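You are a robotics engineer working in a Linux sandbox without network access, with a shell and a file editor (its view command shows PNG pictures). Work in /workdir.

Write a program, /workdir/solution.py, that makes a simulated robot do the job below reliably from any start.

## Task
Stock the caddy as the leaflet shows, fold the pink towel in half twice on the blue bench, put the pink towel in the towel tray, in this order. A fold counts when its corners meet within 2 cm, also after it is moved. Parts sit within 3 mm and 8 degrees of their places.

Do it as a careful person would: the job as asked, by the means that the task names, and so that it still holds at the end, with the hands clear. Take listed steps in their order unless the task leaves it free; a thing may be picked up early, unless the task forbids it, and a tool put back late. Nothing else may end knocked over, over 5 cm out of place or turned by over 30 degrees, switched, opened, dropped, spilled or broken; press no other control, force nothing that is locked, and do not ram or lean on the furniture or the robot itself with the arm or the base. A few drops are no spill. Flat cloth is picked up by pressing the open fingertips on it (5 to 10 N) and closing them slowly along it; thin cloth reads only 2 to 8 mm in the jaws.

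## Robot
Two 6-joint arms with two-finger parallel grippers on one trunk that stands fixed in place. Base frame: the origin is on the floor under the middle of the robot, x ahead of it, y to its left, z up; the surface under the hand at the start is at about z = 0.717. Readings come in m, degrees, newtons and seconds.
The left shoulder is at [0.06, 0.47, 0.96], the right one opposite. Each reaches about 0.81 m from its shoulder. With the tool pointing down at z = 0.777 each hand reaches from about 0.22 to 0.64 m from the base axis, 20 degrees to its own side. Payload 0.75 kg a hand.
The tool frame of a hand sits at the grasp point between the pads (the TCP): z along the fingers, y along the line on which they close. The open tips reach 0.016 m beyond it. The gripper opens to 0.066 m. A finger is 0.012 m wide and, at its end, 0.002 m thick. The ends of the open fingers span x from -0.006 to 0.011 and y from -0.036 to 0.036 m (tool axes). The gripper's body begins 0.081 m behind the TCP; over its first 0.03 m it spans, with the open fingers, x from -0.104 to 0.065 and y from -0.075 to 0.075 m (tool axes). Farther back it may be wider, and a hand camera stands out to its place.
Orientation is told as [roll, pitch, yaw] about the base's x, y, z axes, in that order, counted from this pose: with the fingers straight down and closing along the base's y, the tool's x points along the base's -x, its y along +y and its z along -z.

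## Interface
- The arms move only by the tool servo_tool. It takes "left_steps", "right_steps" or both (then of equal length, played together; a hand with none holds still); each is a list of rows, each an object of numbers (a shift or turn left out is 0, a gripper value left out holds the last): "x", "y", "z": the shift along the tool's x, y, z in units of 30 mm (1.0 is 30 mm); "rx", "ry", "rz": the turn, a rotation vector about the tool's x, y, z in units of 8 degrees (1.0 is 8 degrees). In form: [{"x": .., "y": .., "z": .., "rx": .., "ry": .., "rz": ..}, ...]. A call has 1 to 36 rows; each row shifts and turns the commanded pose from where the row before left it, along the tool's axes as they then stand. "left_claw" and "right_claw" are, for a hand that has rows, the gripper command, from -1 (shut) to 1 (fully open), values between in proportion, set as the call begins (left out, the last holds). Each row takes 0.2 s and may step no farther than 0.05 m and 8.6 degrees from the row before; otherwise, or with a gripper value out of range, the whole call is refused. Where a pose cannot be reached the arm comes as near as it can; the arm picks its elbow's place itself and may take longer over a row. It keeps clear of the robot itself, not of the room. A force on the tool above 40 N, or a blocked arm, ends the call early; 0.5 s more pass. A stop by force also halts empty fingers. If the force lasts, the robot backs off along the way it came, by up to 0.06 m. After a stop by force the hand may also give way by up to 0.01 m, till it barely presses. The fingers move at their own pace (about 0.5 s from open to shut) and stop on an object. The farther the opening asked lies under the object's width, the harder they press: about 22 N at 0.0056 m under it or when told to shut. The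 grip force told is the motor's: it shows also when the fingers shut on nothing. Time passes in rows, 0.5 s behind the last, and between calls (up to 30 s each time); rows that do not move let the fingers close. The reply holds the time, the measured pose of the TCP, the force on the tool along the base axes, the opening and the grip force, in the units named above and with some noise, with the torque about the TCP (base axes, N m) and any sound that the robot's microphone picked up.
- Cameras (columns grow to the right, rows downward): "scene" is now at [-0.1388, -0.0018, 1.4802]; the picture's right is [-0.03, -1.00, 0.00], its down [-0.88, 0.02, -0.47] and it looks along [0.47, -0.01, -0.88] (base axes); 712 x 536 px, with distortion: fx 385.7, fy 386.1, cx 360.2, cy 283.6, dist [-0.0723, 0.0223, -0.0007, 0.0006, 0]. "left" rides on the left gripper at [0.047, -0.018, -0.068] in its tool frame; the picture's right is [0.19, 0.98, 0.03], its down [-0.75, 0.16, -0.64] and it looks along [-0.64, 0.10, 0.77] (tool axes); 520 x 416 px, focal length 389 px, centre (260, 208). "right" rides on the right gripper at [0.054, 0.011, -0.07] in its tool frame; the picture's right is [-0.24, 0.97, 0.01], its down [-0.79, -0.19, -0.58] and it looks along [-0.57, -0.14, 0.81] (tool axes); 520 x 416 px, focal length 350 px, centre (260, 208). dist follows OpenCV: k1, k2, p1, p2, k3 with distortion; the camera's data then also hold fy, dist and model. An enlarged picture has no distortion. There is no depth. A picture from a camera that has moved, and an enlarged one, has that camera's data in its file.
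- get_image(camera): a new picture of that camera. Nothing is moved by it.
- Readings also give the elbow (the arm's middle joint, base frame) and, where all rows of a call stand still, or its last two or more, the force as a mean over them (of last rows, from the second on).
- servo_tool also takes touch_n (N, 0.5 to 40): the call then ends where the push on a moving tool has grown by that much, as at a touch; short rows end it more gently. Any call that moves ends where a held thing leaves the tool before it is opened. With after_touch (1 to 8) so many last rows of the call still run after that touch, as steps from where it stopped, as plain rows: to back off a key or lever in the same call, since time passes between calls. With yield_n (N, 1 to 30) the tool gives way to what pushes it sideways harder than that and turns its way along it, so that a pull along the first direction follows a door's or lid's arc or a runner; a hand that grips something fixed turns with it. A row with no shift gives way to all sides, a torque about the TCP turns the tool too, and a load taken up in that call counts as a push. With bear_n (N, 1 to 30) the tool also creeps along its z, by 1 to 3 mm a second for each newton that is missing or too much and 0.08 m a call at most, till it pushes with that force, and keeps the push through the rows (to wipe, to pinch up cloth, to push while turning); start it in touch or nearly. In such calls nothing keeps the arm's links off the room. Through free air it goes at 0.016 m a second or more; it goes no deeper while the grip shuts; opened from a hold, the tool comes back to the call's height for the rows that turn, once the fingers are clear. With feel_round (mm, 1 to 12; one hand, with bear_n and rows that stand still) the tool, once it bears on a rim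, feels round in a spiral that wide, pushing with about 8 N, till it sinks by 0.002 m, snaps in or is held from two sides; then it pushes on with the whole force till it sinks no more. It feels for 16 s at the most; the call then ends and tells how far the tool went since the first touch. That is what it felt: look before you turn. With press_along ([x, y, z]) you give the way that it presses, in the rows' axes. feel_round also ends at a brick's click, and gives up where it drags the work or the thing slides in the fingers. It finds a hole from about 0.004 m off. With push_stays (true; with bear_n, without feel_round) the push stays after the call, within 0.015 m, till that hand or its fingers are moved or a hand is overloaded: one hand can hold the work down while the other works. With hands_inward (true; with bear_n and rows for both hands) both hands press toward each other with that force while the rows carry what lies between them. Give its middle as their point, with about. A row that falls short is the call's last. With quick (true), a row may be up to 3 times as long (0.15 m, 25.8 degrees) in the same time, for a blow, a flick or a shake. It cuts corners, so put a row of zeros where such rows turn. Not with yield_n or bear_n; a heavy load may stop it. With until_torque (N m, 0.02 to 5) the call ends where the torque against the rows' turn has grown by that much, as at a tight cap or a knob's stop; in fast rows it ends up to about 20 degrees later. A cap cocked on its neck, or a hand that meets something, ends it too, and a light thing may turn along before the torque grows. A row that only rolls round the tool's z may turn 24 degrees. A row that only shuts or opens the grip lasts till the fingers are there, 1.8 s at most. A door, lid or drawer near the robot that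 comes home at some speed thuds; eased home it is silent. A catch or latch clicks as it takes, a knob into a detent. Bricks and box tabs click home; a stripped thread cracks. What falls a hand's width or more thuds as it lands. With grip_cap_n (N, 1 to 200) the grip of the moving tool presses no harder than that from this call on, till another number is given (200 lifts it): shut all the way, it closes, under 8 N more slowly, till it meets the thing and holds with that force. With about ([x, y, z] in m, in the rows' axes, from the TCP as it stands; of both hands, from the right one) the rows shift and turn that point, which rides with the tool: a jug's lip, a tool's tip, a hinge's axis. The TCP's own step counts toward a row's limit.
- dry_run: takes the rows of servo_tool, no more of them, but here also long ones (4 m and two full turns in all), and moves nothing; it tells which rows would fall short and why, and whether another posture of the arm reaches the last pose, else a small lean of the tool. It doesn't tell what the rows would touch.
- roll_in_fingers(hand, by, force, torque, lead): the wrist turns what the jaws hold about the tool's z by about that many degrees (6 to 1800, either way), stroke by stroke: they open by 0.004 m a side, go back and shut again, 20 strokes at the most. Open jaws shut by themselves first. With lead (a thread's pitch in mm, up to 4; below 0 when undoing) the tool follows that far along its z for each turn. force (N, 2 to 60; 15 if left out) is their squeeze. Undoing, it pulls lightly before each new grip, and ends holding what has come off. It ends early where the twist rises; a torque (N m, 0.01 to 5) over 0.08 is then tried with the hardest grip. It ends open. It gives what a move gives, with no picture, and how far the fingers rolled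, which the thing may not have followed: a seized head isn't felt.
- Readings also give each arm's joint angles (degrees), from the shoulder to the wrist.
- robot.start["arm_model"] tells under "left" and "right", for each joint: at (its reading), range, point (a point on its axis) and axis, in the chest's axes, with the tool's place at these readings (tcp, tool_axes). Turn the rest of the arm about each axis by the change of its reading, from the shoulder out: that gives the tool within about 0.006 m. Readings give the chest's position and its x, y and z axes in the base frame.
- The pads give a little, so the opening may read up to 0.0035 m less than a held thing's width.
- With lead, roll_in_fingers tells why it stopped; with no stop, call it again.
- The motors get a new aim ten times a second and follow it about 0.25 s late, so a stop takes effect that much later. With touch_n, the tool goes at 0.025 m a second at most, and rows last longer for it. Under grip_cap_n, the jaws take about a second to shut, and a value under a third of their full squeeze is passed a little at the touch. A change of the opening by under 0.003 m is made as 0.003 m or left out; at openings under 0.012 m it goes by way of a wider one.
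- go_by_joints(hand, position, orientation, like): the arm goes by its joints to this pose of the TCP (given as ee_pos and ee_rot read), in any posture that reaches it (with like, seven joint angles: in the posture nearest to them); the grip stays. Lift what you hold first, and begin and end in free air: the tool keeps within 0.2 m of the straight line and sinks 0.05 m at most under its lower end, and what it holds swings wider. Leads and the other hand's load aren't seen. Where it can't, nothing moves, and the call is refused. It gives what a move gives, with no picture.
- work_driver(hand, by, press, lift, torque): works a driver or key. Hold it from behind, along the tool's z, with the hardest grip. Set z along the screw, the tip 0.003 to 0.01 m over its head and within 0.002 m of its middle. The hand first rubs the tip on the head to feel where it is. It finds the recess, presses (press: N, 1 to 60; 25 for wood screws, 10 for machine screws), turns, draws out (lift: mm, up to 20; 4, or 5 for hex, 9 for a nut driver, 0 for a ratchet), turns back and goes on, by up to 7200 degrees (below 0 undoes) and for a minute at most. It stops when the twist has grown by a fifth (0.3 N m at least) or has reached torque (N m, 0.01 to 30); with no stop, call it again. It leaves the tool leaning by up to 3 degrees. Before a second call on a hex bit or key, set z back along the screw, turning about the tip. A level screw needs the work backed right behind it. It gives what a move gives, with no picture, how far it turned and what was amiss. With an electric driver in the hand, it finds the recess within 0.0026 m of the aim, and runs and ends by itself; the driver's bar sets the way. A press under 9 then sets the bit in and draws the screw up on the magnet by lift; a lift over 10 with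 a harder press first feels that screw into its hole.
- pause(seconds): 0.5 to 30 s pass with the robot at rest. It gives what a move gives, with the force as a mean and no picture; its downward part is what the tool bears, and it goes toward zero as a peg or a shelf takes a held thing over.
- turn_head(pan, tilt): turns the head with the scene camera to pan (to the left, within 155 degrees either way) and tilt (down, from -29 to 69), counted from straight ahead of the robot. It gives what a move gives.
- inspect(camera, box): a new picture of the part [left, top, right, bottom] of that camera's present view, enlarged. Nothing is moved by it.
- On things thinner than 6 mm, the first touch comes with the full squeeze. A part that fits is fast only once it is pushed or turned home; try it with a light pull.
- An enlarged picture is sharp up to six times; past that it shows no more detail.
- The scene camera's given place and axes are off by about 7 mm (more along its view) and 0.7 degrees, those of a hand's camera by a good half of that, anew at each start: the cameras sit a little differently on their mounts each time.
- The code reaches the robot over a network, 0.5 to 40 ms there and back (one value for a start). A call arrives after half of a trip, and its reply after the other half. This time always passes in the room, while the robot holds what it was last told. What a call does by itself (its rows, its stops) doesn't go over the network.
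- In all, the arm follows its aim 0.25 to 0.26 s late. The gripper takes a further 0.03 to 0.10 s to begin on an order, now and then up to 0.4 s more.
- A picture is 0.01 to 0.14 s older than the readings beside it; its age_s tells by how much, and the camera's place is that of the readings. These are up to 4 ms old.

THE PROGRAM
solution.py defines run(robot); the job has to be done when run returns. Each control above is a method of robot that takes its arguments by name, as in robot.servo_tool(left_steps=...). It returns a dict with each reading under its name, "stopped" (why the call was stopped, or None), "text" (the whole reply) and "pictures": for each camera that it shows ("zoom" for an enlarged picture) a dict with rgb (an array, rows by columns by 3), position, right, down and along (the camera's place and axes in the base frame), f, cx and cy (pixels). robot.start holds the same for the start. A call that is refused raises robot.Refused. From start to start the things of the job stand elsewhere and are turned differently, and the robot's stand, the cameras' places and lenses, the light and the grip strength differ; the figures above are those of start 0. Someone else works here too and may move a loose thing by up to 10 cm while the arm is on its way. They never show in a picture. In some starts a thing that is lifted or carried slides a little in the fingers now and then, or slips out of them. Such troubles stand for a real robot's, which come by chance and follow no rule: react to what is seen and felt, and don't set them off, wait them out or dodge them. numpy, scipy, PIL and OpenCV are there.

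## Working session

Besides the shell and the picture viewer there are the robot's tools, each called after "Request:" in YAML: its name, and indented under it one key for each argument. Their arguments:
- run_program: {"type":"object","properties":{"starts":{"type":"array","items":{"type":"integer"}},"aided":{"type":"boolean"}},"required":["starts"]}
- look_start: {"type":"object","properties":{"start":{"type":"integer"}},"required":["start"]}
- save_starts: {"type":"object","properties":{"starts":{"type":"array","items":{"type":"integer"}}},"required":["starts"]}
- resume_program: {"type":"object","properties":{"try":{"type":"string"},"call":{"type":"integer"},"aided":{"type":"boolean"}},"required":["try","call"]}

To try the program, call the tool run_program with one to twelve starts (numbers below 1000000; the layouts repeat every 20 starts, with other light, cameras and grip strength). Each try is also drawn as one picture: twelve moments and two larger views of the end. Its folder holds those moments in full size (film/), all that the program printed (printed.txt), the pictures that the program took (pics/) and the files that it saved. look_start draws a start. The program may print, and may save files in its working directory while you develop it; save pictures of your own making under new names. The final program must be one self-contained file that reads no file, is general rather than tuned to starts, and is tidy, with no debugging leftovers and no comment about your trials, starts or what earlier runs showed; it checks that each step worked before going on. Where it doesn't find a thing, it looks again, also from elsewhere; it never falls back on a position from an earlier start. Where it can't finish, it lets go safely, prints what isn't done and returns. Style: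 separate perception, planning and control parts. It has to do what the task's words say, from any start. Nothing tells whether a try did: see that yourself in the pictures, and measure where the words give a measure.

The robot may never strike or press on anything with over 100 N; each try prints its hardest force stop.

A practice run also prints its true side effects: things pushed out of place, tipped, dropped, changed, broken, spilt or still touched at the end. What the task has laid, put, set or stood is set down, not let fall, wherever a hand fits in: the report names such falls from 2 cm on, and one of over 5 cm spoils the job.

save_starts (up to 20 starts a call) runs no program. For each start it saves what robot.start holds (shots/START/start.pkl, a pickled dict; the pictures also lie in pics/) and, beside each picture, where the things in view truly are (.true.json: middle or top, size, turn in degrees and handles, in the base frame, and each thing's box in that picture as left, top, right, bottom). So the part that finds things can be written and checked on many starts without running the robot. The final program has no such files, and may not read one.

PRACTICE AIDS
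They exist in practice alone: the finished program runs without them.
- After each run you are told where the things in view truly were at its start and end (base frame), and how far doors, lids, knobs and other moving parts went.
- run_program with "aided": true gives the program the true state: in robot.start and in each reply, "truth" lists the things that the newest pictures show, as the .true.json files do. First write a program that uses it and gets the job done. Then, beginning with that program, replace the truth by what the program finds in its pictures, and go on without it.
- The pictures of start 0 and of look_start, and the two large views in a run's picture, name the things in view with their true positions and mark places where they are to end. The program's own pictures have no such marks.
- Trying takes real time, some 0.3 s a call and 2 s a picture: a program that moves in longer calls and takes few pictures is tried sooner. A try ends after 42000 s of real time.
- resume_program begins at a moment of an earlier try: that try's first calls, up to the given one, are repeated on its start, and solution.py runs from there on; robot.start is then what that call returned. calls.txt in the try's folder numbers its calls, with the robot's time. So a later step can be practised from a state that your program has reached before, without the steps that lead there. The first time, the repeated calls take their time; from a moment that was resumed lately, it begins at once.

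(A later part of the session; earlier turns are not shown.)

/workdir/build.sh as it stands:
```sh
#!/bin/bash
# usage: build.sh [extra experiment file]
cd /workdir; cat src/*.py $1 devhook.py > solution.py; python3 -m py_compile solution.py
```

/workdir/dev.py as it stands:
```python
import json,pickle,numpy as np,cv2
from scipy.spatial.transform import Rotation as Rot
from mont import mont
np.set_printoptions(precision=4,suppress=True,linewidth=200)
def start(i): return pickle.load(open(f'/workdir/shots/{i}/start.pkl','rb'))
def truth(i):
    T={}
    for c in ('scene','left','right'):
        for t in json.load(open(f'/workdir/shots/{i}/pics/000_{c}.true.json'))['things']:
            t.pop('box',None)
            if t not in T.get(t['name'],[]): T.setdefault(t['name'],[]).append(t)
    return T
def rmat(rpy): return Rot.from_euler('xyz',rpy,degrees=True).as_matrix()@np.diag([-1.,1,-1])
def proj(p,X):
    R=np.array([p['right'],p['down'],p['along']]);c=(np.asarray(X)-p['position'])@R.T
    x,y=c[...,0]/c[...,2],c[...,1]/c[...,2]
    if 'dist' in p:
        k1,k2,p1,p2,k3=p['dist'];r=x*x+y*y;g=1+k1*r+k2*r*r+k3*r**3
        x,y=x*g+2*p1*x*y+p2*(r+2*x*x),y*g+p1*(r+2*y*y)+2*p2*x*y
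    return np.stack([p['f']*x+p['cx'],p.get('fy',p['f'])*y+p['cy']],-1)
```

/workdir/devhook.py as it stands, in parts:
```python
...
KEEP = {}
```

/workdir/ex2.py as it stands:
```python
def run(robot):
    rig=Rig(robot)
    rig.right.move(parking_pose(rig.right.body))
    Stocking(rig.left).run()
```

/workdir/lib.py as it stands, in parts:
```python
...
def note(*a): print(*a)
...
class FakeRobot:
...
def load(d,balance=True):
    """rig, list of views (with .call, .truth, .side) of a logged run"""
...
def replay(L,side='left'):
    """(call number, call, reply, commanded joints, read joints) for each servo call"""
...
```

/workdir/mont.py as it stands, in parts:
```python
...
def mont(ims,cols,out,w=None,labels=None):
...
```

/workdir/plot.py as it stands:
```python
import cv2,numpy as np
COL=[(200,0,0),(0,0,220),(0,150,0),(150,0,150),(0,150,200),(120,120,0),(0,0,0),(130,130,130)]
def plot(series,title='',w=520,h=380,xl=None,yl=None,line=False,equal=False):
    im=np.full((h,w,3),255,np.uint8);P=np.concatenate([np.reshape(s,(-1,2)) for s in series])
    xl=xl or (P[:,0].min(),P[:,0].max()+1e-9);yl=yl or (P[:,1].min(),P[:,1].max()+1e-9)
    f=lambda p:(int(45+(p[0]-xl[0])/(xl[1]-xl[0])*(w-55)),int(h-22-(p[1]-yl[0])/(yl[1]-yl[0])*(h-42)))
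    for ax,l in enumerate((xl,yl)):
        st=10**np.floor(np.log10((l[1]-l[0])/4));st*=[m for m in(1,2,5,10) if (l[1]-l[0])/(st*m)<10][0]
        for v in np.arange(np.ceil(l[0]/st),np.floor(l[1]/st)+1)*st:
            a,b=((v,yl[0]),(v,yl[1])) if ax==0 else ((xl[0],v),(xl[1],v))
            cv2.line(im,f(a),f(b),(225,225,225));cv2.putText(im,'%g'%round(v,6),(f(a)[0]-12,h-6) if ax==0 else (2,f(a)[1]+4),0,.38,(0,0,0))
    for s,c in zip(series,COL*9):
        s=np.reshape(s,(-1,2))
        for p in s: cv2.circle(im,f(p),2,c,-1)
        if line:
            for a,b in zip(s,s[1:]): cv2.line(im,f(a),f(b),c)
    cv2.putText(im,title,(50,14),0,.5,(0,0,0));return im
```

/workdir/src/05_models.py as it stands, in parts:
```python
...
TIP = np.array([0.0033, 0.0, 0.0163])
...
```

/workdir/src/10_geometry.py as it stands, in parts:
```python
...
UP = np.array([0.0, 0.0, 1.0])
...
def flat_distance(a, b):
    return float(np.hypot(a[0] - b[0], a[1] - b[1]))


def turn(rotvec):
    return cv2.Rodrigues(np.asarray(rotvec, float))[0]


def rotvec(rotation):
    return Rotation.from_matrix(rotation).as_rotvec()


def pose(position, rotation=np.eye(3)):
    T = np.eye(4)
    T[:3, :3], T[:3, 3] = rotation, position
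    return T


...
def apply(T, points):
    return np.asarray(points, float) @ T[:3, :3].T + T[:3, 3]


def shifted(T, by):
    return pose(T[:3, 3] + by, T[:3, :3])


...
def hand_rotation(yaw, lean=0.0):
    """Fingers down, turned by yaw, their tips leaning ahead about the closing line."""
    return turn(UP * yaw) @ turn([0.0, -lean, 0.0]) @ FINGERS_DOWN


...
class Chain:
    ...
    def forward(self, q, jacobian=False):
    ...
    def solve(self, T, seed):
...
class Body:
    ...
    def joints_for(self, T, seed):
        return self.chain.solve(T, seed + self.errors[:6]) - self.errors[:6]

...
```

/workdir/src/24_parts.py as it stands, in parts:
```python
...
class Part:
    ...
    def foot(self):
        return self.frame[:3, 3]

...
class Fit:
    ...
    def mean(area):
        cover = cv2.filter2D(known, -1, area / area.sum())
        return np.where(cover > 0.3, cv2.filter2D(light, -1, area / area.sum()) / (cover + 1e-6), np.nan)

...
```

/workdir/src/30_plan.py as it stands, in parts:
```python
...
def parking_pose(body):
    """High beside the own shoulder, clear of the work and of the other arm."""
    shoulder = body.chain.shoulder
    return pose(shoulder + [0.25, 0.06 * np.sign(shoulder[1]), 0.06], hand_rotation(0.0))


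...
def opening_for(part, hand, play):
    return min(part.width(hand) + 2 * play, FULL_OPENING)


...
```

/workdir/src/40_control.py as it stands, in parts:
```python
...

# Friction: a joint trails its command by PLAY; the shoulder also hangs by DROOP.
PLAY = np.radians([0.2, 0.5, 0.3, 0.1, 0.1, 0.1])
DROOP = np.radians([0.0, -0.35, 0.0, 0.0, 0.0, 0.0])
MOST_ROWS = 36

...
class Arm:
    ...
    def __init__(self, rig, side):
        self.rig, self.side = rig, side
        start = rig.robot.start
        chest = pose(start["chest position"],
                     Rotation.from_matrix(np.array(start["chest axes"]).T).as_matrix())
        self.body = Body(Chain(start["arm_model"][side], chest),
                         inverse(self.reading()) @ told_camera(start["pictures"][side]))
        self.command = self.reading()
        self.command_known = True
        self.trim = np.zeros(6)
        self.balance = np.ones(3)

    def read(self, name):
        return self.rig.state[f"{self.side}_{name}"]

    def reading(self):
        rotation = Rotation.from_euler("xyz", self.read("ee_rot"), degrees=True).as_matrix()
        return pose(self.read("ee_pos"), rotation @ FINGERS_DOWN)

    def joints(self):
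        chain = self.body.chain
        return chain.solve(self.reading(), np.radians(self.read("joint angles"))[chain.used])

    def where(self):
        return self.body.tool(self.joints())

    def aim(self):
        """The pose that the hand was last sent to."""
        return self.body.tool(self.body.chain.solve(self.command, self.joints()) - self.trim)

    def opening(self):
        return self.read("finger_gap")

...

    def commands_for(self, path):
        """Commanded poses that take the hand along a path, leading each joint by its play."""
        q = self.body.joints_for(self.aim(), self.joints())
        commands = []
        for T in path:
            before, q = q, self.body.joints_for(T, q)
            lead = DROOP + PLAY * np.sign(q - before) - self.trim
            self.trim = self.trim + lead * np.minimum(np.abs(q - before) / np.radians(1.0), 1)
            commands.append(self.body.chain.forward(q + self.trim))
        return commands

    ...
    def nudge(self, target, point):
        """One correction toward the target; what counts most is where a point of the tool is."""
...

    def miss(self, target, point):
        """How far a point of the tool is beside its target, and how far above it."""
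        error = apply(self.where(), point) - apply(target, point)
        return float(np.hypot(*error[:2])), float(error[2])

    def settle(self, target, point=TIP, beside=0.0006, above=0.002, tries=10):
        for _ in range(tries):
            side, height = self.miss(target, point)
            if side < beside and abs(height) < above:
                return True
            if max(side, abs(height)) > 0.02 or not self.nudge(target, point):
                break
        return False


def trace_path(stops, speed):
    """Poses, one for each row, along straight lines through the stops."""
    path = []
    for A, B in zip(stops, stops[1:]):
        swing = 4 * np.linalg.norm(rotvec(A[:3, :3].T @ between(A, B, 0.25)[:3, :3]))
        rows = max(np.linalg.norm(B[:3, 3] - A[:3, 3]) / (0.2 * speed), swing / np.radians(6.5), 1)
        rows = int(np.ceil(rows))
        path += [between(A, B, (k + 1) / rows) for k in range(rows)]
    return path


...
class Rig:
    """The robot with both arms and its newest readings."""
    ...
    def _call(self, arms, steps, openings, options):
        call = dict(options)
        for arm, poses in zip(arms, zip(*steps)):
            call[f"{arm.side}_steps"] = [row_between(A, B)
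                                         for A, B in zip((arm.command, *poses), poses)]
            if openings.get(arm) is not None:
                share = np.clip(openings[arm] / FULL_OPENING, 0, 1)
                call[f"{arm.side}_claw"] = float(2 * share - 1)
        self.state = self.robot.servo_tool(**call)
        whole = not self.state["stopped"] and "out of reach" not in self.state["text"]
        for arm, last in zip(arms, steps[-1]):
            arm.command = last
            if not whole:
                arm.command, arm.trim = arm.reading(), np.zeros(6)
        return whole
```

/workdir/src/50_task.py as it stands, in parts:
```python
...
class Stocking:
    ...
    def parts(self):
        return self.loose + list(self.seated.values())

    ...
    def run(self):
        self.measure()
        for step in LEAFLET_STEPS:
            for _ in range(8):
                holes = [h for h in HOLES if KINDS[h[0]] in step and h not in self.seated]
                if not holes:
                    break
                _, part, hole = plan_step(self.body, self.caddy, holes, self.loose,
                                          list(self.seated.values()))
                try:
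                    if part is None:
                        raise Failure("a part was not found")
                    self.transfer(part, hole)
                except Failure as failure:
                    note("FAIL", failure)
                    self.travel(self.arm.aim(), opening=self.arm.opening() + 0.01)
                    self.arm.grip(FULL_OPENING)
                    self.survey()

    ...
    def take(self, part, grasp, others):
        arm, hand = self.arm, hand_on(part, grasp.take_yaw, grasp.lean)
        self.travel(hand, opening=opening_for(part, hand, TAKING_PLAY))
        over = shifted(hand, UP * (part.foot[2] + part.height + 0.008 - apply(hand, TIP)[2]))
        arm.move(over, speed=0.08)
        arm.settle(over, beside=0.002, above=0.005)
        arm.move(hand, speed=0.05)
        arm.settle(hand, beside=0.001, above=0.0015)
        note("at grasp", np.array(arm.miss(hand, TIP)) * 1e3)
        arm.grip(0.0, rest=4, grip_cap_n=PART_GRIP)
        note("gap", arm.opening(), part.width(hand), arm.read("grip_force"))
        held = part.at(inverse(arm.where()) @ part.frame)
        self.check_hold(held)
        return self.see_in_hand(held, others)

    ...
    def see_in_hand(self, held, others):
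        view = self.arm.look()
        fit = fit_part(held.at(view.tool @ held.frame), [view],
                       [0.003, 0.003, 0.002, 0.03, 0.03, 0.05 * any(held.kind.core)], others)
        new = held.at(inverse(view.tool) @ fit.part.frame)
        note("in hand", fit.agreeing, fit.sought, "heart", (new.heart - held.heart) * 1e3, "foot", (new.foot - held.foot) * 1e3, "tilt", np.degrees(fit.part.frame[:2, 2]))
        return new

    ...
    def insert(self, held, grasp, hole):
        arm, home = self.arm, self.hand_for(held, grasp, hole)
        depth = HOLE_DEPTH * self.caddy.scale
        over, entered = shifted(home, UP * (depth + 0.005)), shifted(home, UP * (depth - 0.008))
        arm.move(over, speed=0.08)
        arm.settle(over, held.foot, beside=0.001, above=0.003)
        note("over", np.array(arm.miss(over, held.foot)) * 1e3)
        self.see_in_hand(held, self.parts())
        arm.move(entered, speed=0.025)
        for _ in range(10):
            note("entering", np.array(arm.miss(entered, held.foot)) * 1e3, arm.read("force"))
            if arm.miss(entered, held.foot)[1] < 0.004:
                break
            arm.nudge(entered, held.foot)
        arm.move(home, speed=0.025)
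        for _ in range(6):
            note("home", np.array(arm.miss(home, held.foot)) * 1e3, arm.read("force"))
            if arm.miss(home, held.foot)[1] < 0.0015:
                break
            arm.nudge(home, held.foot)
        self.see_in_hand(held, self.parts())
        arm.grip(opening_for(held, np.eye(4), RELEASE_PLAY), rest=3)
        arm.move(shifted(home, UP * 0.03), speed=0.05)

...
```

View /workdir/tmp/m1.png

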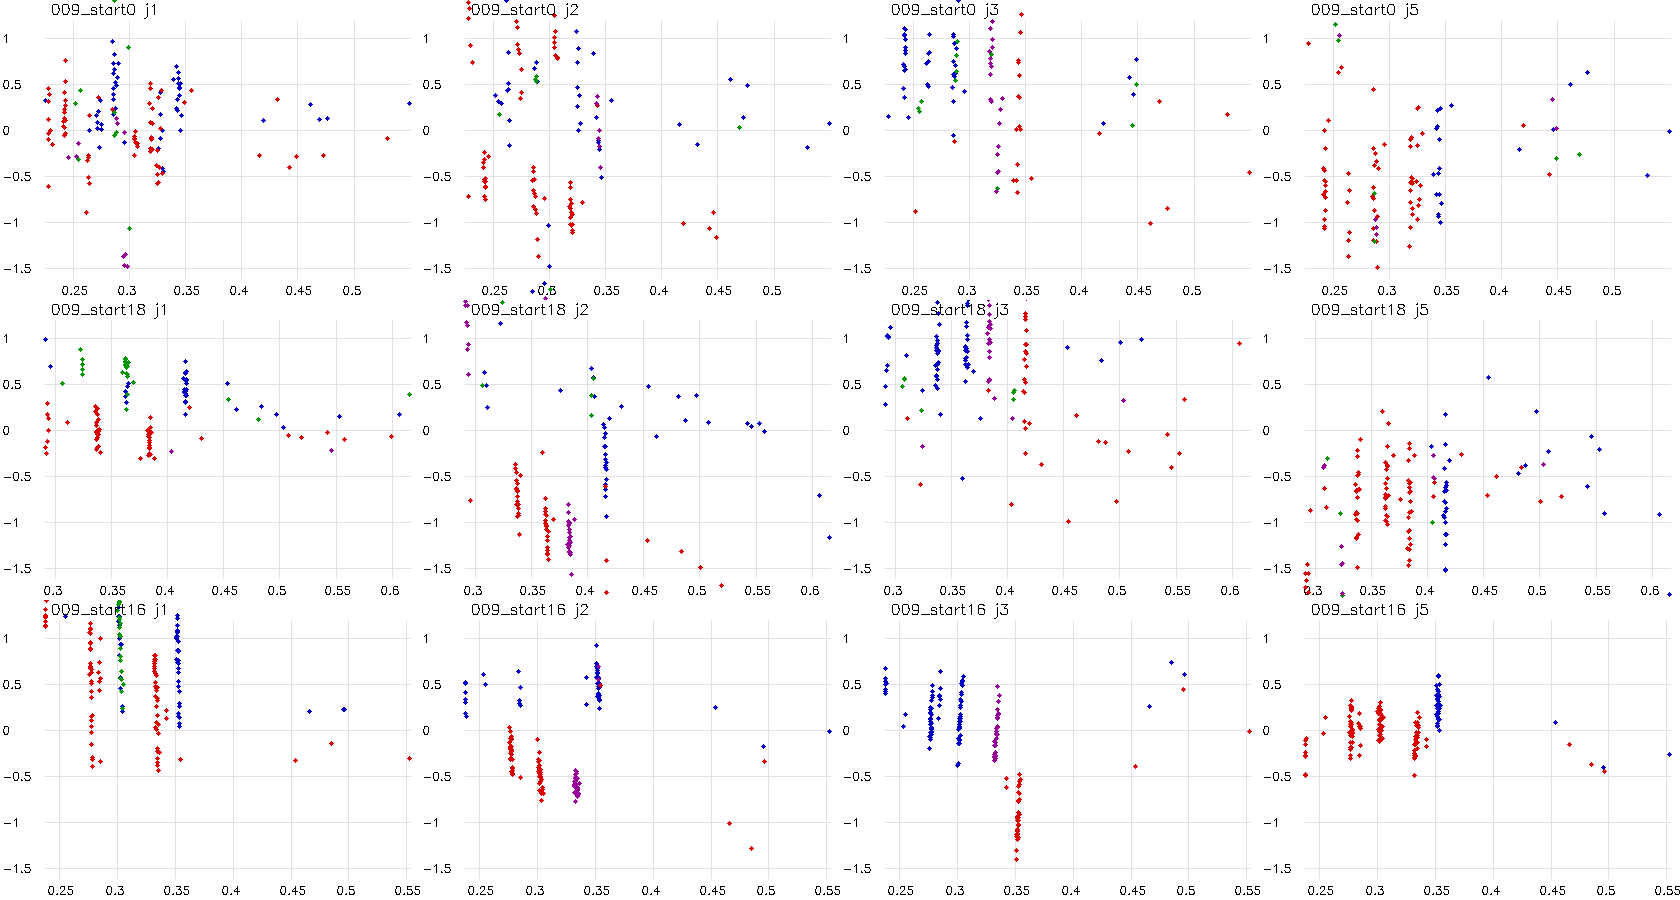

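```bash
cd /workdir && cat > tmp/a.py <<'E'
import sys; sys.path.insert(0,'/workdir')
from lib import *
from plot import plot
ims=[]
for d in('009_start16','009_start13','009_start18'):
    L=pickle.load(open(f'runs/{d}/log.pkl','rb'));R=replay(L);ch=Rig(FakeRobot(L['start'])).left.body.chain
    E=np.array([np.r_[r[0],(ch.forward(r[3])[:3,3]-ch.forward(r[4])[:3,3])*1e3,np.degrees(rotvec(ch.forward(r[3])[:3,:3]@ch.forward(r[4])[:3,:3].T))] for r in R])
    ims+=[plot([E[:,[0,i]] for i in(1,2,3)],d+' xyz mm',w=800,h=300,yl=(-12,12)),plot([E[:,[0,i]] for i in(4,5,6)],d+' rot',w=800,h=300,yl=(-2,2))]
mont(ims,2,'tmp/m1.png')
print(L['calls'][30][2]['text'])
E
python3 tmp/a.py; df -h /workdir | tail -1
```

```text
t: 59.1
left_ee_pos: [0.5065, 0.3973, 0.7655]
left_ee_rot: [-2.5, -5.8, -25.6]
left_force: [-0.4, 0.1, 0.6]
left_torque: [0.05, 0.08, 0.01]
left_finger_gap: 0.0502
left_grip_force: 0.2
left_joint angles: [7.4, 34.8, 0.0, 99.2, 6.3, 41.5, -23.0]
left_elbow: [0.2779, 0.442, 1.1719]
right_ee_pos: [0.3071, -0.5291, 1.0128]
right_ee_rot: [1.4, 0.1, 0.1]
right_force: [-2.0, 0.4, -1.4]
right_torque: [-0.02, -0.03, -0.01]
right_finger_gap: 0.066
right_grip_force: 0.1
right_joint angles: [-14.5, -18.8, 0.0, 118.5, 1.3, 80.7, -14.8]
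right_elbow: [0.0209, -0.4601, 1.263]
left joints allow a turn about the tool's z of: [150.0, -200.0]
chest position: [0.0, -0.0001, 0.9598]
chest axes: [[1.0, 0.0, 0.0], [0.0, 1.0, 0.0], [0.0, 0.0, 1.0]]
/dev/vda        252G  2.3G   79G   3% /
```

View /workdir/tmp/m1.png

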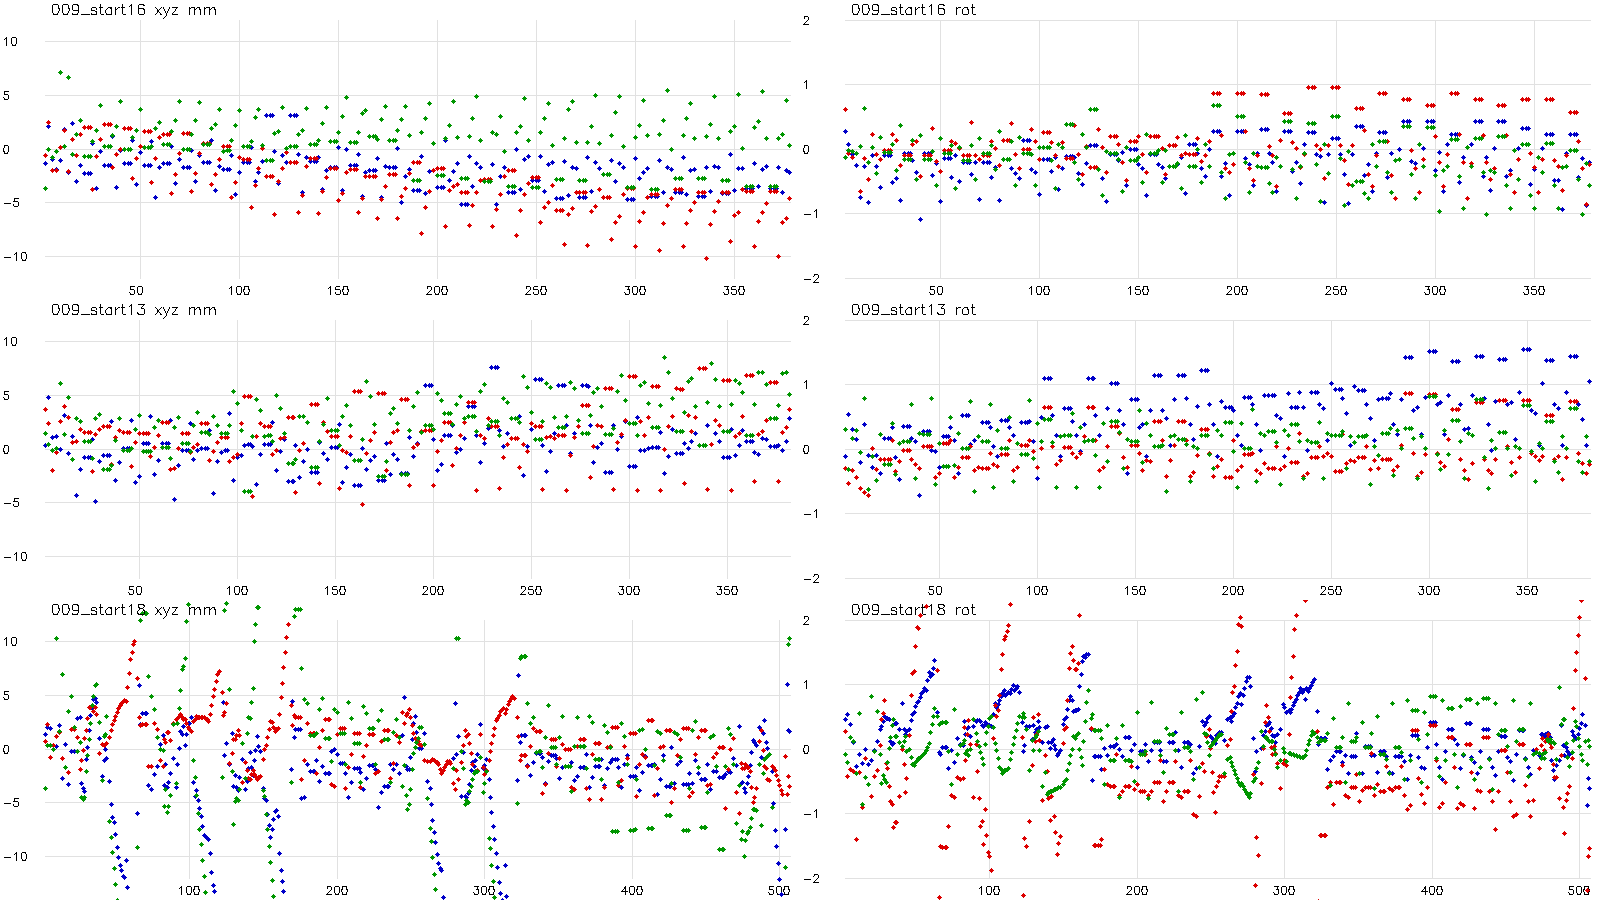

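```bash
cd /workdir && rm -rf runs/009_start13 runs/009_start16 && python3 - <<'E'
s=open('src/40_control.py').read()
s=s.replace(s[s.index("# Friction: a joint"):s.index("MOST_ROWS = 36")],'''# Friction: a joint trails its command by its play, which grows with each metre that the arm
# is stretched out; so does the shoulder's droop.
PLAY = np.radians([0.25, 0.2, 0.4, 0.15, 0.15, 0.15])
PLAY_PER_METRE = np.radians([0.0, 1.0, 0.0, 0.0, 0.0, 0.0])
DROOP_PER_METRE = np.radians([0.0, -1.2, 0.0, 0.0, 0.0, 0.0])
# The share of a joint's miss that is added to its later commands.
LEARNING = np.array([0.6, 0.7, 0.7, 0.4, 0.4, 0.4])
''')
s=s.replace('''        self.command_known = True
        self.trim = np.zeros(6)
''','''        self.bias = np.zeros(6)
''')
s=s.replace(s[s.index("    def aim(self):"):s.index("    def opening(self):")],"")
s=s.replace(s[s.index("    def commands_for("):s.index("    def miss(")],'''    def friction(self, T):
        """Each joint's play with the hand at this pose, and the middle of that play."""
        stretch = flat_distance(T[:3, 3], self.body.chain.shoulder)
        return PLAY + PLAY_PER_METRE * stretch, self.bias + DROOP_PER_METRE * stretch

    def commands_for(self, path):
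        """Commanded poses that take the hand along a path, leading each joint by its play."""
        q = self.joints()
        lead = self.body.chain.solve(self.command, q) - q - self.friction(self.command)[1]
        commands = []
        for T in path:
            before, q = q, self.body.joints_for(T, q)
            play, middle = self.friction(T)
            lead = np.clip(np.clip(lead, -play, play) + 5 * (q - before), -play, play)
            commands.append(self.body.chain.forward(q + middle + lead))
        return commands

    def learn(self, target):
        q = self.joints()
        miss = np.clip(self.body.joints_for(target, q) - q, -0.012, 0.012)
        self.bias = self.bias + LEARNING * miss

    def move(self, *stops, speed=0.17, rest=1, opening=None, free=True, **options):
        """Goes through the stops in straight lines; False if the move was cut short."""
        path = trace_path([self.where(), *stops], speed)
        whole = self.rig.play({self: self.commands_for(path + path[-1:] * rest)},
                              {self: opening}, **options)
        if whole and free:
            self.learn(path[-1])
        return whole

    def grip(self, opening, rest=2, **options):
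        return self.rig.play({self: [self.command] * rest}, {self: opening}, **options)

''')
s=s.replace("not self.nudge(target, point)","not self.move(target)")
s=s.replace("arm.command, arm.trim = arm.reading(), np.zeros(6)","arm.command, arm.bias = arm.reading(), np.zeros(6)")
open('src/40_control.py','w').write(s)
E
cat > ex3.py <<'E'
def run(robot):
    rig=Rig(robot);arm=rig.left
    rig.right.move(parking_pose(rig.right.body))
    rng=np.random.default_rng(1);foot=np.array([.003,0,.06]);R=[]
    for k in range(16):
        lean=np.radians([0,14][k%2]);yaw=np.radians([-15,-15,-80,50][k//2%4]);rest=[1,3][k//8]
        arm.move(pose([rng.uniform(.3,.4),rng.uniform(.25,.42),.93],hand_rotation(0,lean)))
        T=pose([rng.uniform(.5,.56),rng.uniform(.27,.42),.86],hand_rotation(yaw,lean));r=[]
        for h,sp in((.07,.17),(.03,.08),(.014,.05),(.004,.03),(.004,.03),(.004,.03),(-.004,.03),(-.012,.03),(-.02,.03)):
            G=shifted(T,UP*h);arm.move(G,speed=sp,rest=rest)
            e=apply(arm.where(),foot)-apply(G,foot);r.append(np.r_[turn(-UP*arm.joints()[0]*0)@e*1e3,np.degrees(arm.joints()-arm.body.joints_for(G,arm.joints()))])
        R.append(r)
    KEEP['R']=np.array(R)
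E
./build.sh ex3.py && echo ok
```

```text
ok
```

Request:
run_program:
  starts: [0,18]
  aided: true

```text
start 0: the program ran to its end; ended at 253 s after 161 calls; force stops 0; side effects: none; picture: runs/010_start0/film.png
truly, at the start (base frame, m): mouthwash beaker middle [0.434, 0.26, 0.76], turned -88.0 degrees; polish tub middle [0.4, 0.427, 0.746], turned 99.0 degrees; brushing timer middle [0.434, 0.386, 0.76], turned 143.0 degrees; microbrush tube middle [0.345, 0.469, 0.757], turned -87.0 degrees; mixing pot middle [0.302, 0.408, 0.743], turned -8.0 degrees; mixing pot middle [0.276, 0.317, 0.743], turned 96.0 degrees; varnish bottle middle [0.354, 0.378, 0.755], turned -130.0 degrees; varnish bottle middle [0.366, 0.258, 0.755], turned -88.0 degrees; floss dispenser middle [0.32, 0.334, 0.748], turned 26.0 degrees; pink towel middle [0.467, 0.018, 0.72], its own corners [[0.307, 0.171, 0.72], [0.315, -0.131, 0.721], [0.619, -0.129, 0.72], [0.611, 0.174, 0.72]], 100% lying open; blue bench top [0.592, 0.018, 0.717], turned -88.0 degrees; towel tray top [0.433, -0.288, 0.721], turned -81.0 degrees; hygiene set-up board middle [0.435, 0.347, 0.721], turned -88.0 degrees; hygiene caddy middle [0.541, 0.351, 0.737], turned -88.0 degrees; towel tray middle [0.433, -0.288, 0.728], turned -81.0 degrees
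truly, at the end (base frame, m): mouthwash beaker middle [0.434, 0.26, 0.76], turned -88.0 degrees; polish tub middle [0.4, 0.427, 0.746], turned 99.0 degrees; brushing timer middle [0.434, 0.386, 0.76], turned 143.0 degrees; microbrush tube middle [0.345, 0.469, 0.757], turned -87.0 degrees; mixing pot middle [0.302, 0.408, 0.743], turned -8.0 degrees; mixing pot middle [0.276, 0.317, 0.743], turned 96.0 degrees; varnish bottle middle [0.354, 0.378, 0.755], turned -130.0 degrees; varnish bottle middle [0.366, 0.258, 0.755], turned -88.0 degrees; floss dispenser middle [0.32, 0.334, 0.748], turned 26.0 degrees; pink towel middle [0.467, 0.018, 0.72], its own corners [[0.307, 0.171, 0.72], [0.315, -0.131, 0.721], [0.619, -0.129, 0.72], [0.611, 0.174, 0.72]], 100% lying open; blue bench top [0.592, 0.018, 0.717], turned -88.0 degrees; towel tray top [0.433, -0.288, 0.721], turned -81.0 degrees; hygiene caddy middle [0.541, 0.351, 0.737], turned -88.0 degrees; hygiene set-up board middle [0.435, 0.347, 0.721], turned -88.0 degrees; caddy leaflet middle [0.775, 0.05, 0.85], turned -94.0 degrees; towel tray middle [0.433, -0.288, 0.728], turned -81.0 degrees

start 18: the program ran to its end; ended at 251 s after 161 calls; force stops 0; side effects: none; picture: runs/010_start18/film.png
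truly, at the start (base frame, m): mouthwash beaker middle [0.498, 0.259, 0.757], turned -96.0 degrees; polish tub middle [0.508, 0.4, 0.743], turned 95.0 degrees; brushing timer middle [0.521, 0.332, 0.756], turned 154.0 degrees; microbrush tube middle [0.403, 0.347, 0.754], turned 105.0 degrees; mixing pot middle [0.38, 0.434, 0.74], turned 142.0 degrees; mixing pot middle [0.34, 0.307, 0.74], turned 101.0 degrees; varnish bottle middle [0.456, 0.41, 0.752], turned 54.0 degrees; varnish bottle middle [0.423, 0.268, 0.752], turned -96.0 degrees; floss dispenser middle [0.345, 0.367, 0.745], turned 125.0 degrees; pink towel middle [0.496, 0.004, 0.718], its own corners [[0.359, 0.179, 0.718], [0.323, -0.122, 0.719], [0.624, -0.163, 0.718], [0.66, 0.137, 0.718]], 100% lying open; blue bench top [0.619, -0.014, 0.715], turned -96.0 degrees; hygiene set-up board middle [0.511, 0.335, 0.719], turned -96.0 degrees; hygiene caddy middle [0.628, 0.322, 0.735], turned -96.0 degrees; towel tray middle [0.465, -0.328, 0.726], turned -84.0 degrees
truly, at the end (base frame, m): mouthwash beaker middle [0.498, 0.259, 0.757], turned -96.0 degrees; polish tub middle [0.508, 0.4, 0.743], turned 95.0 degrees; brushing timer middle [0.521, 0.332, 0.756], turned 154.0 degrees; microbrush tube middle [0.403, 0.347, 0.754], turned 105.0 degrees; mixing pot middle [0.38, 0.434, 0.74], turned 142.0 degrees; mixing pot middle [0.34, 0.307, 0.74], turned 101.0 degrees; varnish bottle middle [0.456, 0.41, 0.752], turned 54.0 degrees; varnish bottle middle [0.423, 0.268, 0.752], turned -96.0 degrees; floss dispenser middle [0.345, 0.367, 0.745], turned 125.0 degrees; pink towel middle [0.496, 0.004, 0.718], its own corners [[0.359, 0.179, 0.718], [0.323, -0.122, 0.719], [0.624, -0.163, 0.718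], [0.66, 0.137, 0.718]], 100% lying open; blue bench top [0.619, -0.014, 0.715], turned -96.0 degrees; towel tray top [0.465, -0.328, 0.72], turned -84.0 degrees; hygiene set-up board middle [0.511, 0.335, 0.719], turned -96.0 degrees; hygiene caddy middle [0.628, 0.322, 0.735], turned -96.0 degrees; towel tray middle [0.465, -0.328, 0.726], turned -84.0 degrees; caddy leaflet middle [0.838, 0.037, 0.84], turned -96.0 degrees
```

```bash
cd /workdir && cat > tmp/a.py <<'E'
import sys; sys.path.insert(0,'/workdir')
from lib import *
np.set_printoptions(precision=2,suppress=True,linewidth=200,formatter={'float':lambda x:'%5.2f'%x})
for d in sys.argv[1:]:
    R=pickle.load(open(f'{d}/log.pkl','rb'))['keep']['R']
    for st in range(R.shape[1]): print(st,'mean',R[:,st].mean(0),'std',R[:,st].std(0))
    lat=np.hypot(R[...,0],R[...,1])
    print('lean0',lat[::2].mean(0),'\nlean ',lat[1::2].mean(0),'\nrest1',lat[:8].mean(0),'\nrest3',lat[8:].mean(0))
E
python3 tmp/a.py runs/010*
```

```text
0 mean [ 0.10  1.57 -1.70 -0.19  0.24 -0.08  0.02  0.05 -0.01] std [ 1.66  1.83  2.06  0.19  0.45  0.68  0.21  0.41  0.32]
1 mean [ 0.33 -0.57 -0.14  0.02  0.13 -0.21  0.06  0.12 -0.08] std [ 0.90  1.35  1.53  0.14  0.25  0.32  0.15  0.27  0.25]
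2 mean [-0.10 -0.36  0.03  0.00 -0.01 -0.00  0.09  0.01 -0.07] std [ 1.11  0.99  0.70  0.10  0.19  0.35  0.13  0.24  0.17]
3 mean [-0.30 -0.30  0.07  0.03 -0.02  0.03  0.02  0.02 -0.04] std [ 0.81  0.61  0.62  0.06  0.16  0.29  0.16  0.24  0.21]
4 mean [-0.34 -0.04 -0.64  0.03  0.09 -0.04 -0.04  0.07  0.00] std [ 0.60  0.68  1.18  0.08  0.11  0.26  0.15  0.29  0.13]
5 mean [-0.22  0.10 -0.62 -0.00  0.08 -0.01 -0.00  0.01  0.02] std [ 0.74  1.05  1.08  0.10  0.13  0.19  0.22  0.24  0.24]
6 mean [ 0.17 -0.26  0.51 -0.00 -0.10  0.09  0.07 -0.11  0.02] std [ 0.60  0.74  0.85  0.08  0.15  0.20  0.07  0.20  0.16]
7 mean [ 0.04 -0.24  0.47  0.01 -0.06  0.02  0.02 -0.00 -0.01] std [ 0.77  0.55  0.65  0.05  0.12  0.20  0.17  0.19  0.15]
8 mean [-0.17 -0.01  0.25  0.00 -0.06  0.06  0.00 -0.01 -0.00] std [ 0.68  0.54  0.85  0.05  0.16  0.23  0.13  0.25  0.17]
lean0 [ 2.79  1.32  1.31  1.11  0.75  1.14  0.89  0.62  0.78] 
lean  [ 2.29  1.96  1.36  0.90  0.96  1.25  0.94  0.96  0.85] 
rest1 [ 1.87  1.48  1.15  0.90  0.81  1.21  0.81  0.75  0.83] 
rest3 [ 3.21  1.80  1.51  1.10  0.90  1.18  1.02  0.83  0.80]
0 mean [-0.33 -0.26 -1.87  0.00  0.31 -0.15  0.06  0.16  0.16] std [ 0.91  1.28  1.27  0.20  0.23  0.27  0.24  0.26  0.39]
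1 mean [ 0.38 -1.13  0.33  0.10  0.09 -0.23  0.02  0.14  0.05] std [ 0.74  0.84  0.62  0.09  0.17  0.29  0.17  0.29  0.20]
2 mean [-0.09 -0.49 -0.10  0.03  0.00  0.01  0.05 -0.03 -0.04] std [ 0.73  0.81  0.62  0.08  0.12  0.17  0.19  0.18  0.14]
3 mean [-0.34 -0.21 -0.20  0.01  0.04 -0.04  0.05  0.09 -0.05] std [ 0.66  0.60  0.78  0.08  0.17  0.23  0.16  0.19  0.14]
4 mean [-0.33  0.03 -0.87  0.02  0.12 -0.03 -0.03  0.04 -0.03] std [ 0.50  0.88  0.68  0.06  0.09  0.16  0.21  0.21  0.10]
5 mean [-0.73  0.16 -0.95  0.01  0.08  0.06 -0.02  0.05  0.00] std [ 0.86  0.80  0.89  0.05  0.09  0.19  0.16  0.24  0.13]
6 mean [-0.12 -0.23  0.82  0.00 -0.16  0.11  0.05 -0.06 -0.02] std [ 1.13  0.62  1.29  0.04  0.14  0.26  0.15  0.24  0.17]
7 mean [ 0.29 -0.15  0.72 -0.01 -0.09  0.02  0.02 -0.03 -0.01] std [ 1.03  0.69  0.87  0.06  0.13  0.17  0.20  0.21  0.17]
8 mean [ 0.29 -0.13  0.45  0.01 -0.04 -0.02 -0.01 -0.02  0.04] std [ 0.73  0.72  1.03  0.06  0.15  0.17  0.16  0.19  0.18]
lean0 [ 1.27  1.33  1.22  0.77  1.02  1.35  1.40  1.22  1.19] 
lean  [ 1.69  1.68  0.94  0.86  0.92  1.17  0.76  1.04  0.51] 
rest1 [ 1.67  1.79  1.17  0.63  0.99  1.41  0.97  1.17  0.87] 
rest3 [ 1.29  1.22  0.99  1.01  0.94  1.11  1.19  1.09  0.82]
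```

```bash
cd /workdir && python3 - <<'E'
s=open('src/40_control.py').read()
s=s.replace(s[s.index("    def settle("):s.index("def trace_path")],'''    def lower(self, target, heights):
        """Comes down over a target in stages, each of which corrects the one before."""
        return all(self.move(shifted(target, UP * height), speed=0.03 + 1.5 * (height - heights[-1]))
                   for height in heights)


''')
open('src/40_control.py','w').write(s)
s=open('src/50_task.py').read()
s=s.replace(s[s.index("        over = shifted(hand, UP * (part.foot[2]"):s.index('        note("at grasp"')],'''        over = part.foot[2] + part.height + 0.005 - apply(hand, TIP)[2]
        arm.lower(hand, (over + 0.012, over, 0.007, 0.0))
''')
s=s.replace(s[s.index("        over, entered = shifted(home"):s.index('        arm.grip(opening_for(held')],'''        entered = shifted(home, UP * (depth - 0.007))
        arm.lower(home, depth + np.array([0.03, 0.014, 0.004]))
        note("over", np.array(arm.miss(shifted(home, UP * depth), held.foot)) * 1e3)
        self.see_in_hand(held, self.parts())
        for _ in range(8):
            arm.move(entered, speed=0.03, free=False)
            note("entering", (apply(arm.where(), held.foot) - apply(entered, held.foot)) * 1e3, arm.read("force"))
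            short = arm.miss(entered, held.foot)[1]
            arm.learn(shifted(entered, UP * short))
            if short < 0.003:
                break
        for h in (0.005, -0.004):
            arm.move(shifted(home, UP * h), speed=0.03, free=False)
            note("home", (apply(arm.where(), held.foot) - apply(home, held.foot)) * 1e3, arm.read("force"))
            arm.learn(shifted(home, UP * arm.miss(home, held.foot)[1]))
        self.see_in_hand(held, self.parts())
        arm.move(shifted(home, UP * arm.miss(home, held.foot)[1]), free=False)
''')
s=s.replace(".aim()",".where()")
open('src/50_task.py','w').write(s)
E
sed -i 's/for _ in range(8):\n                holes/XX/' src/50_task.py; python3 - <<'E'
s=open('/workdir/src/50_task.py').read()
s=s.replace("for _ in range(8):\n                holes","for _ in range(4):\n                holes")
open('/workdir/src/50_task.py','w').write(s)
E
./build.sh ex2.py && echo ok
```

```text
ok
```

Request:
run_program:
  starts: [0,18,16]
  aided: true

```text
start 0: the program ran to its end; ended at 302 s after 249 calls; force stops 0; side effects: none; picture: runs/011_start0/film.png
truly, at the start (base frame, m): mouthwash beaker middle [0.434, 0.26, 0.76], turned -88.0 degrees; polish tub middle [0.4, 0.427, 0.746], turned 99.0 degrees; brushing timer middle [0.434, 0.386, 0.76], turned 143.0 degrees; microbrush tube middle [0.345, 0.469, 0.757], turned -87.0 degrees; mixing pot middle [0.302, 0.408, 0.743], turned -8.0 degrees; mixing pot middle [0.276, 0.317, 0.743], turned 96.0 degrees; varnish bottle middle [0.354, 0.378, 0.755], turned -130.0 degrees; varnish bottle middle [0.366, 0.258, 0.755], turned -88.0 degrees; floss dispenser middle [0.32, 0.334, 0.748], turned 26.0 degrees; pink towel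 middle [0.467, 0.018, 0.72], its own corners [[0.307, 0.171, 0.72], [0.315, -0.131, 0.721], [0.619, -0.129, 0.72], [0.611, 0.174, 0.72]], 100% lying open; blue bench top [0.592, 0.018, 0.717], turned -88.0 degrees; towel tray top [0.433, -0.288, 0.721], turned -81.0 degrees; hygiene set-up board middle [0.435, 0.347, 0.721], turned -88.0 degrees; hygiene caddy middle [0.541, 0.351, 0.737], turned -88.0 degrees; towel tray middle [0.433, -0.288, 0.728], turned -81.0 degrees
truly, at the end (base frame, m): mouthwash beaker middle [0.562, 0.427, 0.768], turned -63.0 degrees; polish tub middle [0.567, 0.365, 0.754], turned 125.0 degrees; brushing timer middle [0.571, 0.313, 0.767], turned 107.0 degrees; microbrush tube middle [0.573, 0.267, 0.764], turned -108.0 degrees; mixing pot middle [0.512, 0.264, 0.751], turned -78.0 degrees; mixing pot middle [0.511, 0.309, 0.751], turned -168.0 degrees; varnish bottle middle [0.508, 0.35, 0.762], turned 122.0 degrees; varnish bottle middle [0.506, 0.389, 0.762], turned -45.0 degrees; floss dispenser middle [0.502, 0.432, 0.756], turned -88.0 degrees; pink towel middle [0.467, 0.018, 0.72], its own corners [[0.307, 0.171, 0.72], [0.315, -0.131, 0.721], [0.619, -0.129, 0.72], [0.611, 0.174, 0.72]], 100% lying open; blue bench top [0.592, 0.018, 0.717], turned -88.0 degrees; towel tray top [0.433, -0.288, 0.721], turned -81.0 degrees; hygiene caddy middle [0.542, 0.351, 0.737], turned -88.0 degrees; hygiene set-up board middle [0.435, 0.347, 0.721], turned -88.0 degrees; caddy leaflet middle [0.775, 0.05, 0.85], turned -94.0 degrees; towel tray middle [0.433, -0.288, 0.728], turned -81.0 degrees

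start 18: the program ran to its end; ended at 350 s after 287 calls; force stops 0; side effects: none; picture: runs/011_start18/film.png
truly, at the start (base frame, m): mouthwash beaker middle [0.498, 0.259, 0.757], turned -96.0 degrees; polish tub middle [0.508, 0.4, 0.743], turned 95.0 degrees; brushing timer middle [0.521, 0.332, 0.756], turned 154.0 degrees; microbrush tube middle [0.403, 0.347, 0.754], turned 105.0 degrees; mixing pot middle [0.38, 0.434, 0.74], turned 142.0 degrees; mixing pot middle [0.34, 0.307, 0.74], turned 101.0 degrees; varnish bottle middle [0.456, 0.41, 0.752], turned 54.0 degrees; varnish bottle middle [0.423, 0.268, 0.752], turned -96.0 degrees; floss dispenser middle [0.345, 0.367, 0.745], turned 125.0 degrees; pink towel middle [0.496, 0.004, 0.718], its own corners [[0.359, 0.179, 0.718], [0.323, -0.122, 0.719], [0.624, -0.163, 0.718], [0.66, 0.137, 0.718]], 100% lying open; blue bench top [0.619, -0.014, 0.715], turned -96.0 degrees; hygiene set-up board middle [0.511, 0.335, 0.719], turned -96.0 degrees; hygiene caddy middle [0.628, 0.322, 0.735], turned -96.0 degrees; towel tray middle [0.465, -0.328, 0.726], turned -84.0 degrees
truly, at the end (base frame, m): mouthwash beaker middle [0.668, 0.392, 0.771], turned -86.0 degrees; polish tub middle [0.655, 0.332, 0.751], turned 130.0 degrees; brushing timer middle [0.652, 0.281, 0.764], turned 123.0 degrees; microbrush tube middle [0.647, 0.236, 0.761], turned 103.0 degrees; mixing pot middle [0.38, 0.434, 0.74], turned 142.0 degrees; mixing pot middle [0.593, 0.285, 0.748], turned -178.0 degrees; varnish bottle middle [0.6, 0.364, 0.759], turned 132.0 degrees; varnish bottle middle [0.596, 0.326, 0.759], turned -163.0 degrees; floss dispenser middle [0.601, 0.406, 0.753],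 turned 84.0 degrees; pink towel middle [0.496, 0.004, 0.718], its own corners [[0.359, 0.179, 0.718], [0.323, -0.122, 0.719], [0.624, -0.163, 0.718], [0.66, 0.137, 0.718]], 100% lying open; blue bench top [0.619, -0.014, 0.715], turned -96.0 degrees; towel tray top [0.465, -0.328, 0.72], turned -84.0 degrees; hygiene set-up board middle [0.511, 0.335, 0.719], turned -96.0 degrees; hygiene caddy middle [0.629, 0.322, 0.735], turned -96.0 degrees; towel tray middle [0.465, -0.328, 0.726], turned -84.0 degrees

start 16: the program ran to its end; ended at 302 s after 248 calls; force stops 0; side effects: none; picture: runs/011_start16/film.png
truly, at the start (base frame, m): mouthwash beaker middle [0.447, 0.243, 0.767], turned -92.0 degrees; polish tub middle [0.456, 0.429, 0.751], turned -87.0 degrees; brushing timer middle [0.401, 0.336, 0.765], turned 27.0 degrees; microbrush tube middle [0.4, 0.417, 0.762], turned -144.0 degrees; mixing pot middle [0.308, 0.429, 0.748], turned 29.0 degrees; mixing pot middle [0.318, 0.263, 0.748], turned -139.0 degrees; varnish bottle middle [0.354, 0.423, 0.76], turned -133.0 degrees; varnish bottle middle [0.356, 0.37, 0.76], turned 160.0 degrees; floss dispenser middle [0.303, 0.337, 0.753], turned 98.0 degrees; pink towel middle [0.463, -0.003, 0.725], its own corners [[0.314, 0.162, 0.725], [0.299, -0.14, 0.726], [0.602, -0.161, 0.725], [0.617, 0.141, 0.725]], 100% lying open; blue bench top [0.587, -0.013, 0.722], turned -92.0 degrees; towel tray top [0.434, -0.321, 0.726], turned -132.0 degrees; hygiene set-up board middle [0.456, 0.328, 0.726], turned -92.0 degrees; hygiene caddy middle [0.575, 0.323, 0.742], turned -92.0 degrees; towel tray middle [0.434, -0.321, 0.732], turned -132.0 degrees; caddy leaflet middle [0.743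, -0.106, 0.862], turned -93.0 degrees
truly, at the end (base frame, m): mouthwash beaker middle [0.604, 0.401, 0.775], turned -69.0 degrees; polish tub middle [0.604, 0.336, 0.759], turned -95.0 degrees; brushing timer middle [0.603, 0.281, 0.774], turned -2.0 degrees; microbrush tube middle [0.601, 0.232, 0.771], turned -159.0 degrees; mixing pot middle [0.538, 0.234, 0.756], turned -49.0 degrees; mixing pot middle [0.54, 0.28, 0.756], turned -53.0 degrees; varnish bottle middle [0.539, 0.325, 0.769], turned 150.0 degrees; varnish bottle middle [0.542, 0.366, 0.769], turned -55.0 degrees; floss dispenser middle [0.54, 0.411, 0.761], turned 88.0 degrees; pink towel middle [0.463, -0.003, 0.725], its own corners [[0.314, 0.162, 0.725], [0.299, -0.14, 0.726], [0.602, -0.161, 0.725], [0.617, 0.141, 0.725]], 100% lying open; blue bench top [0.587, -0.013, 0.722], turned -92.0 degrees; towel tray top [0.434, -0.321, 0.726], turned -132.0 degrees; hygiene caddy middle [0.576, 0.322, 0.742], turned -92.0 degrees; hygiene set-up board middle [0.456, 0.328, 0.726], turned -92.0 degrees; towel tray middle [0.434, -0.321, 0.732], turned -132.0 degrees; caddy leaflet middle [0.743, -0.106, 0.862], turned -93.0 degrees
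```

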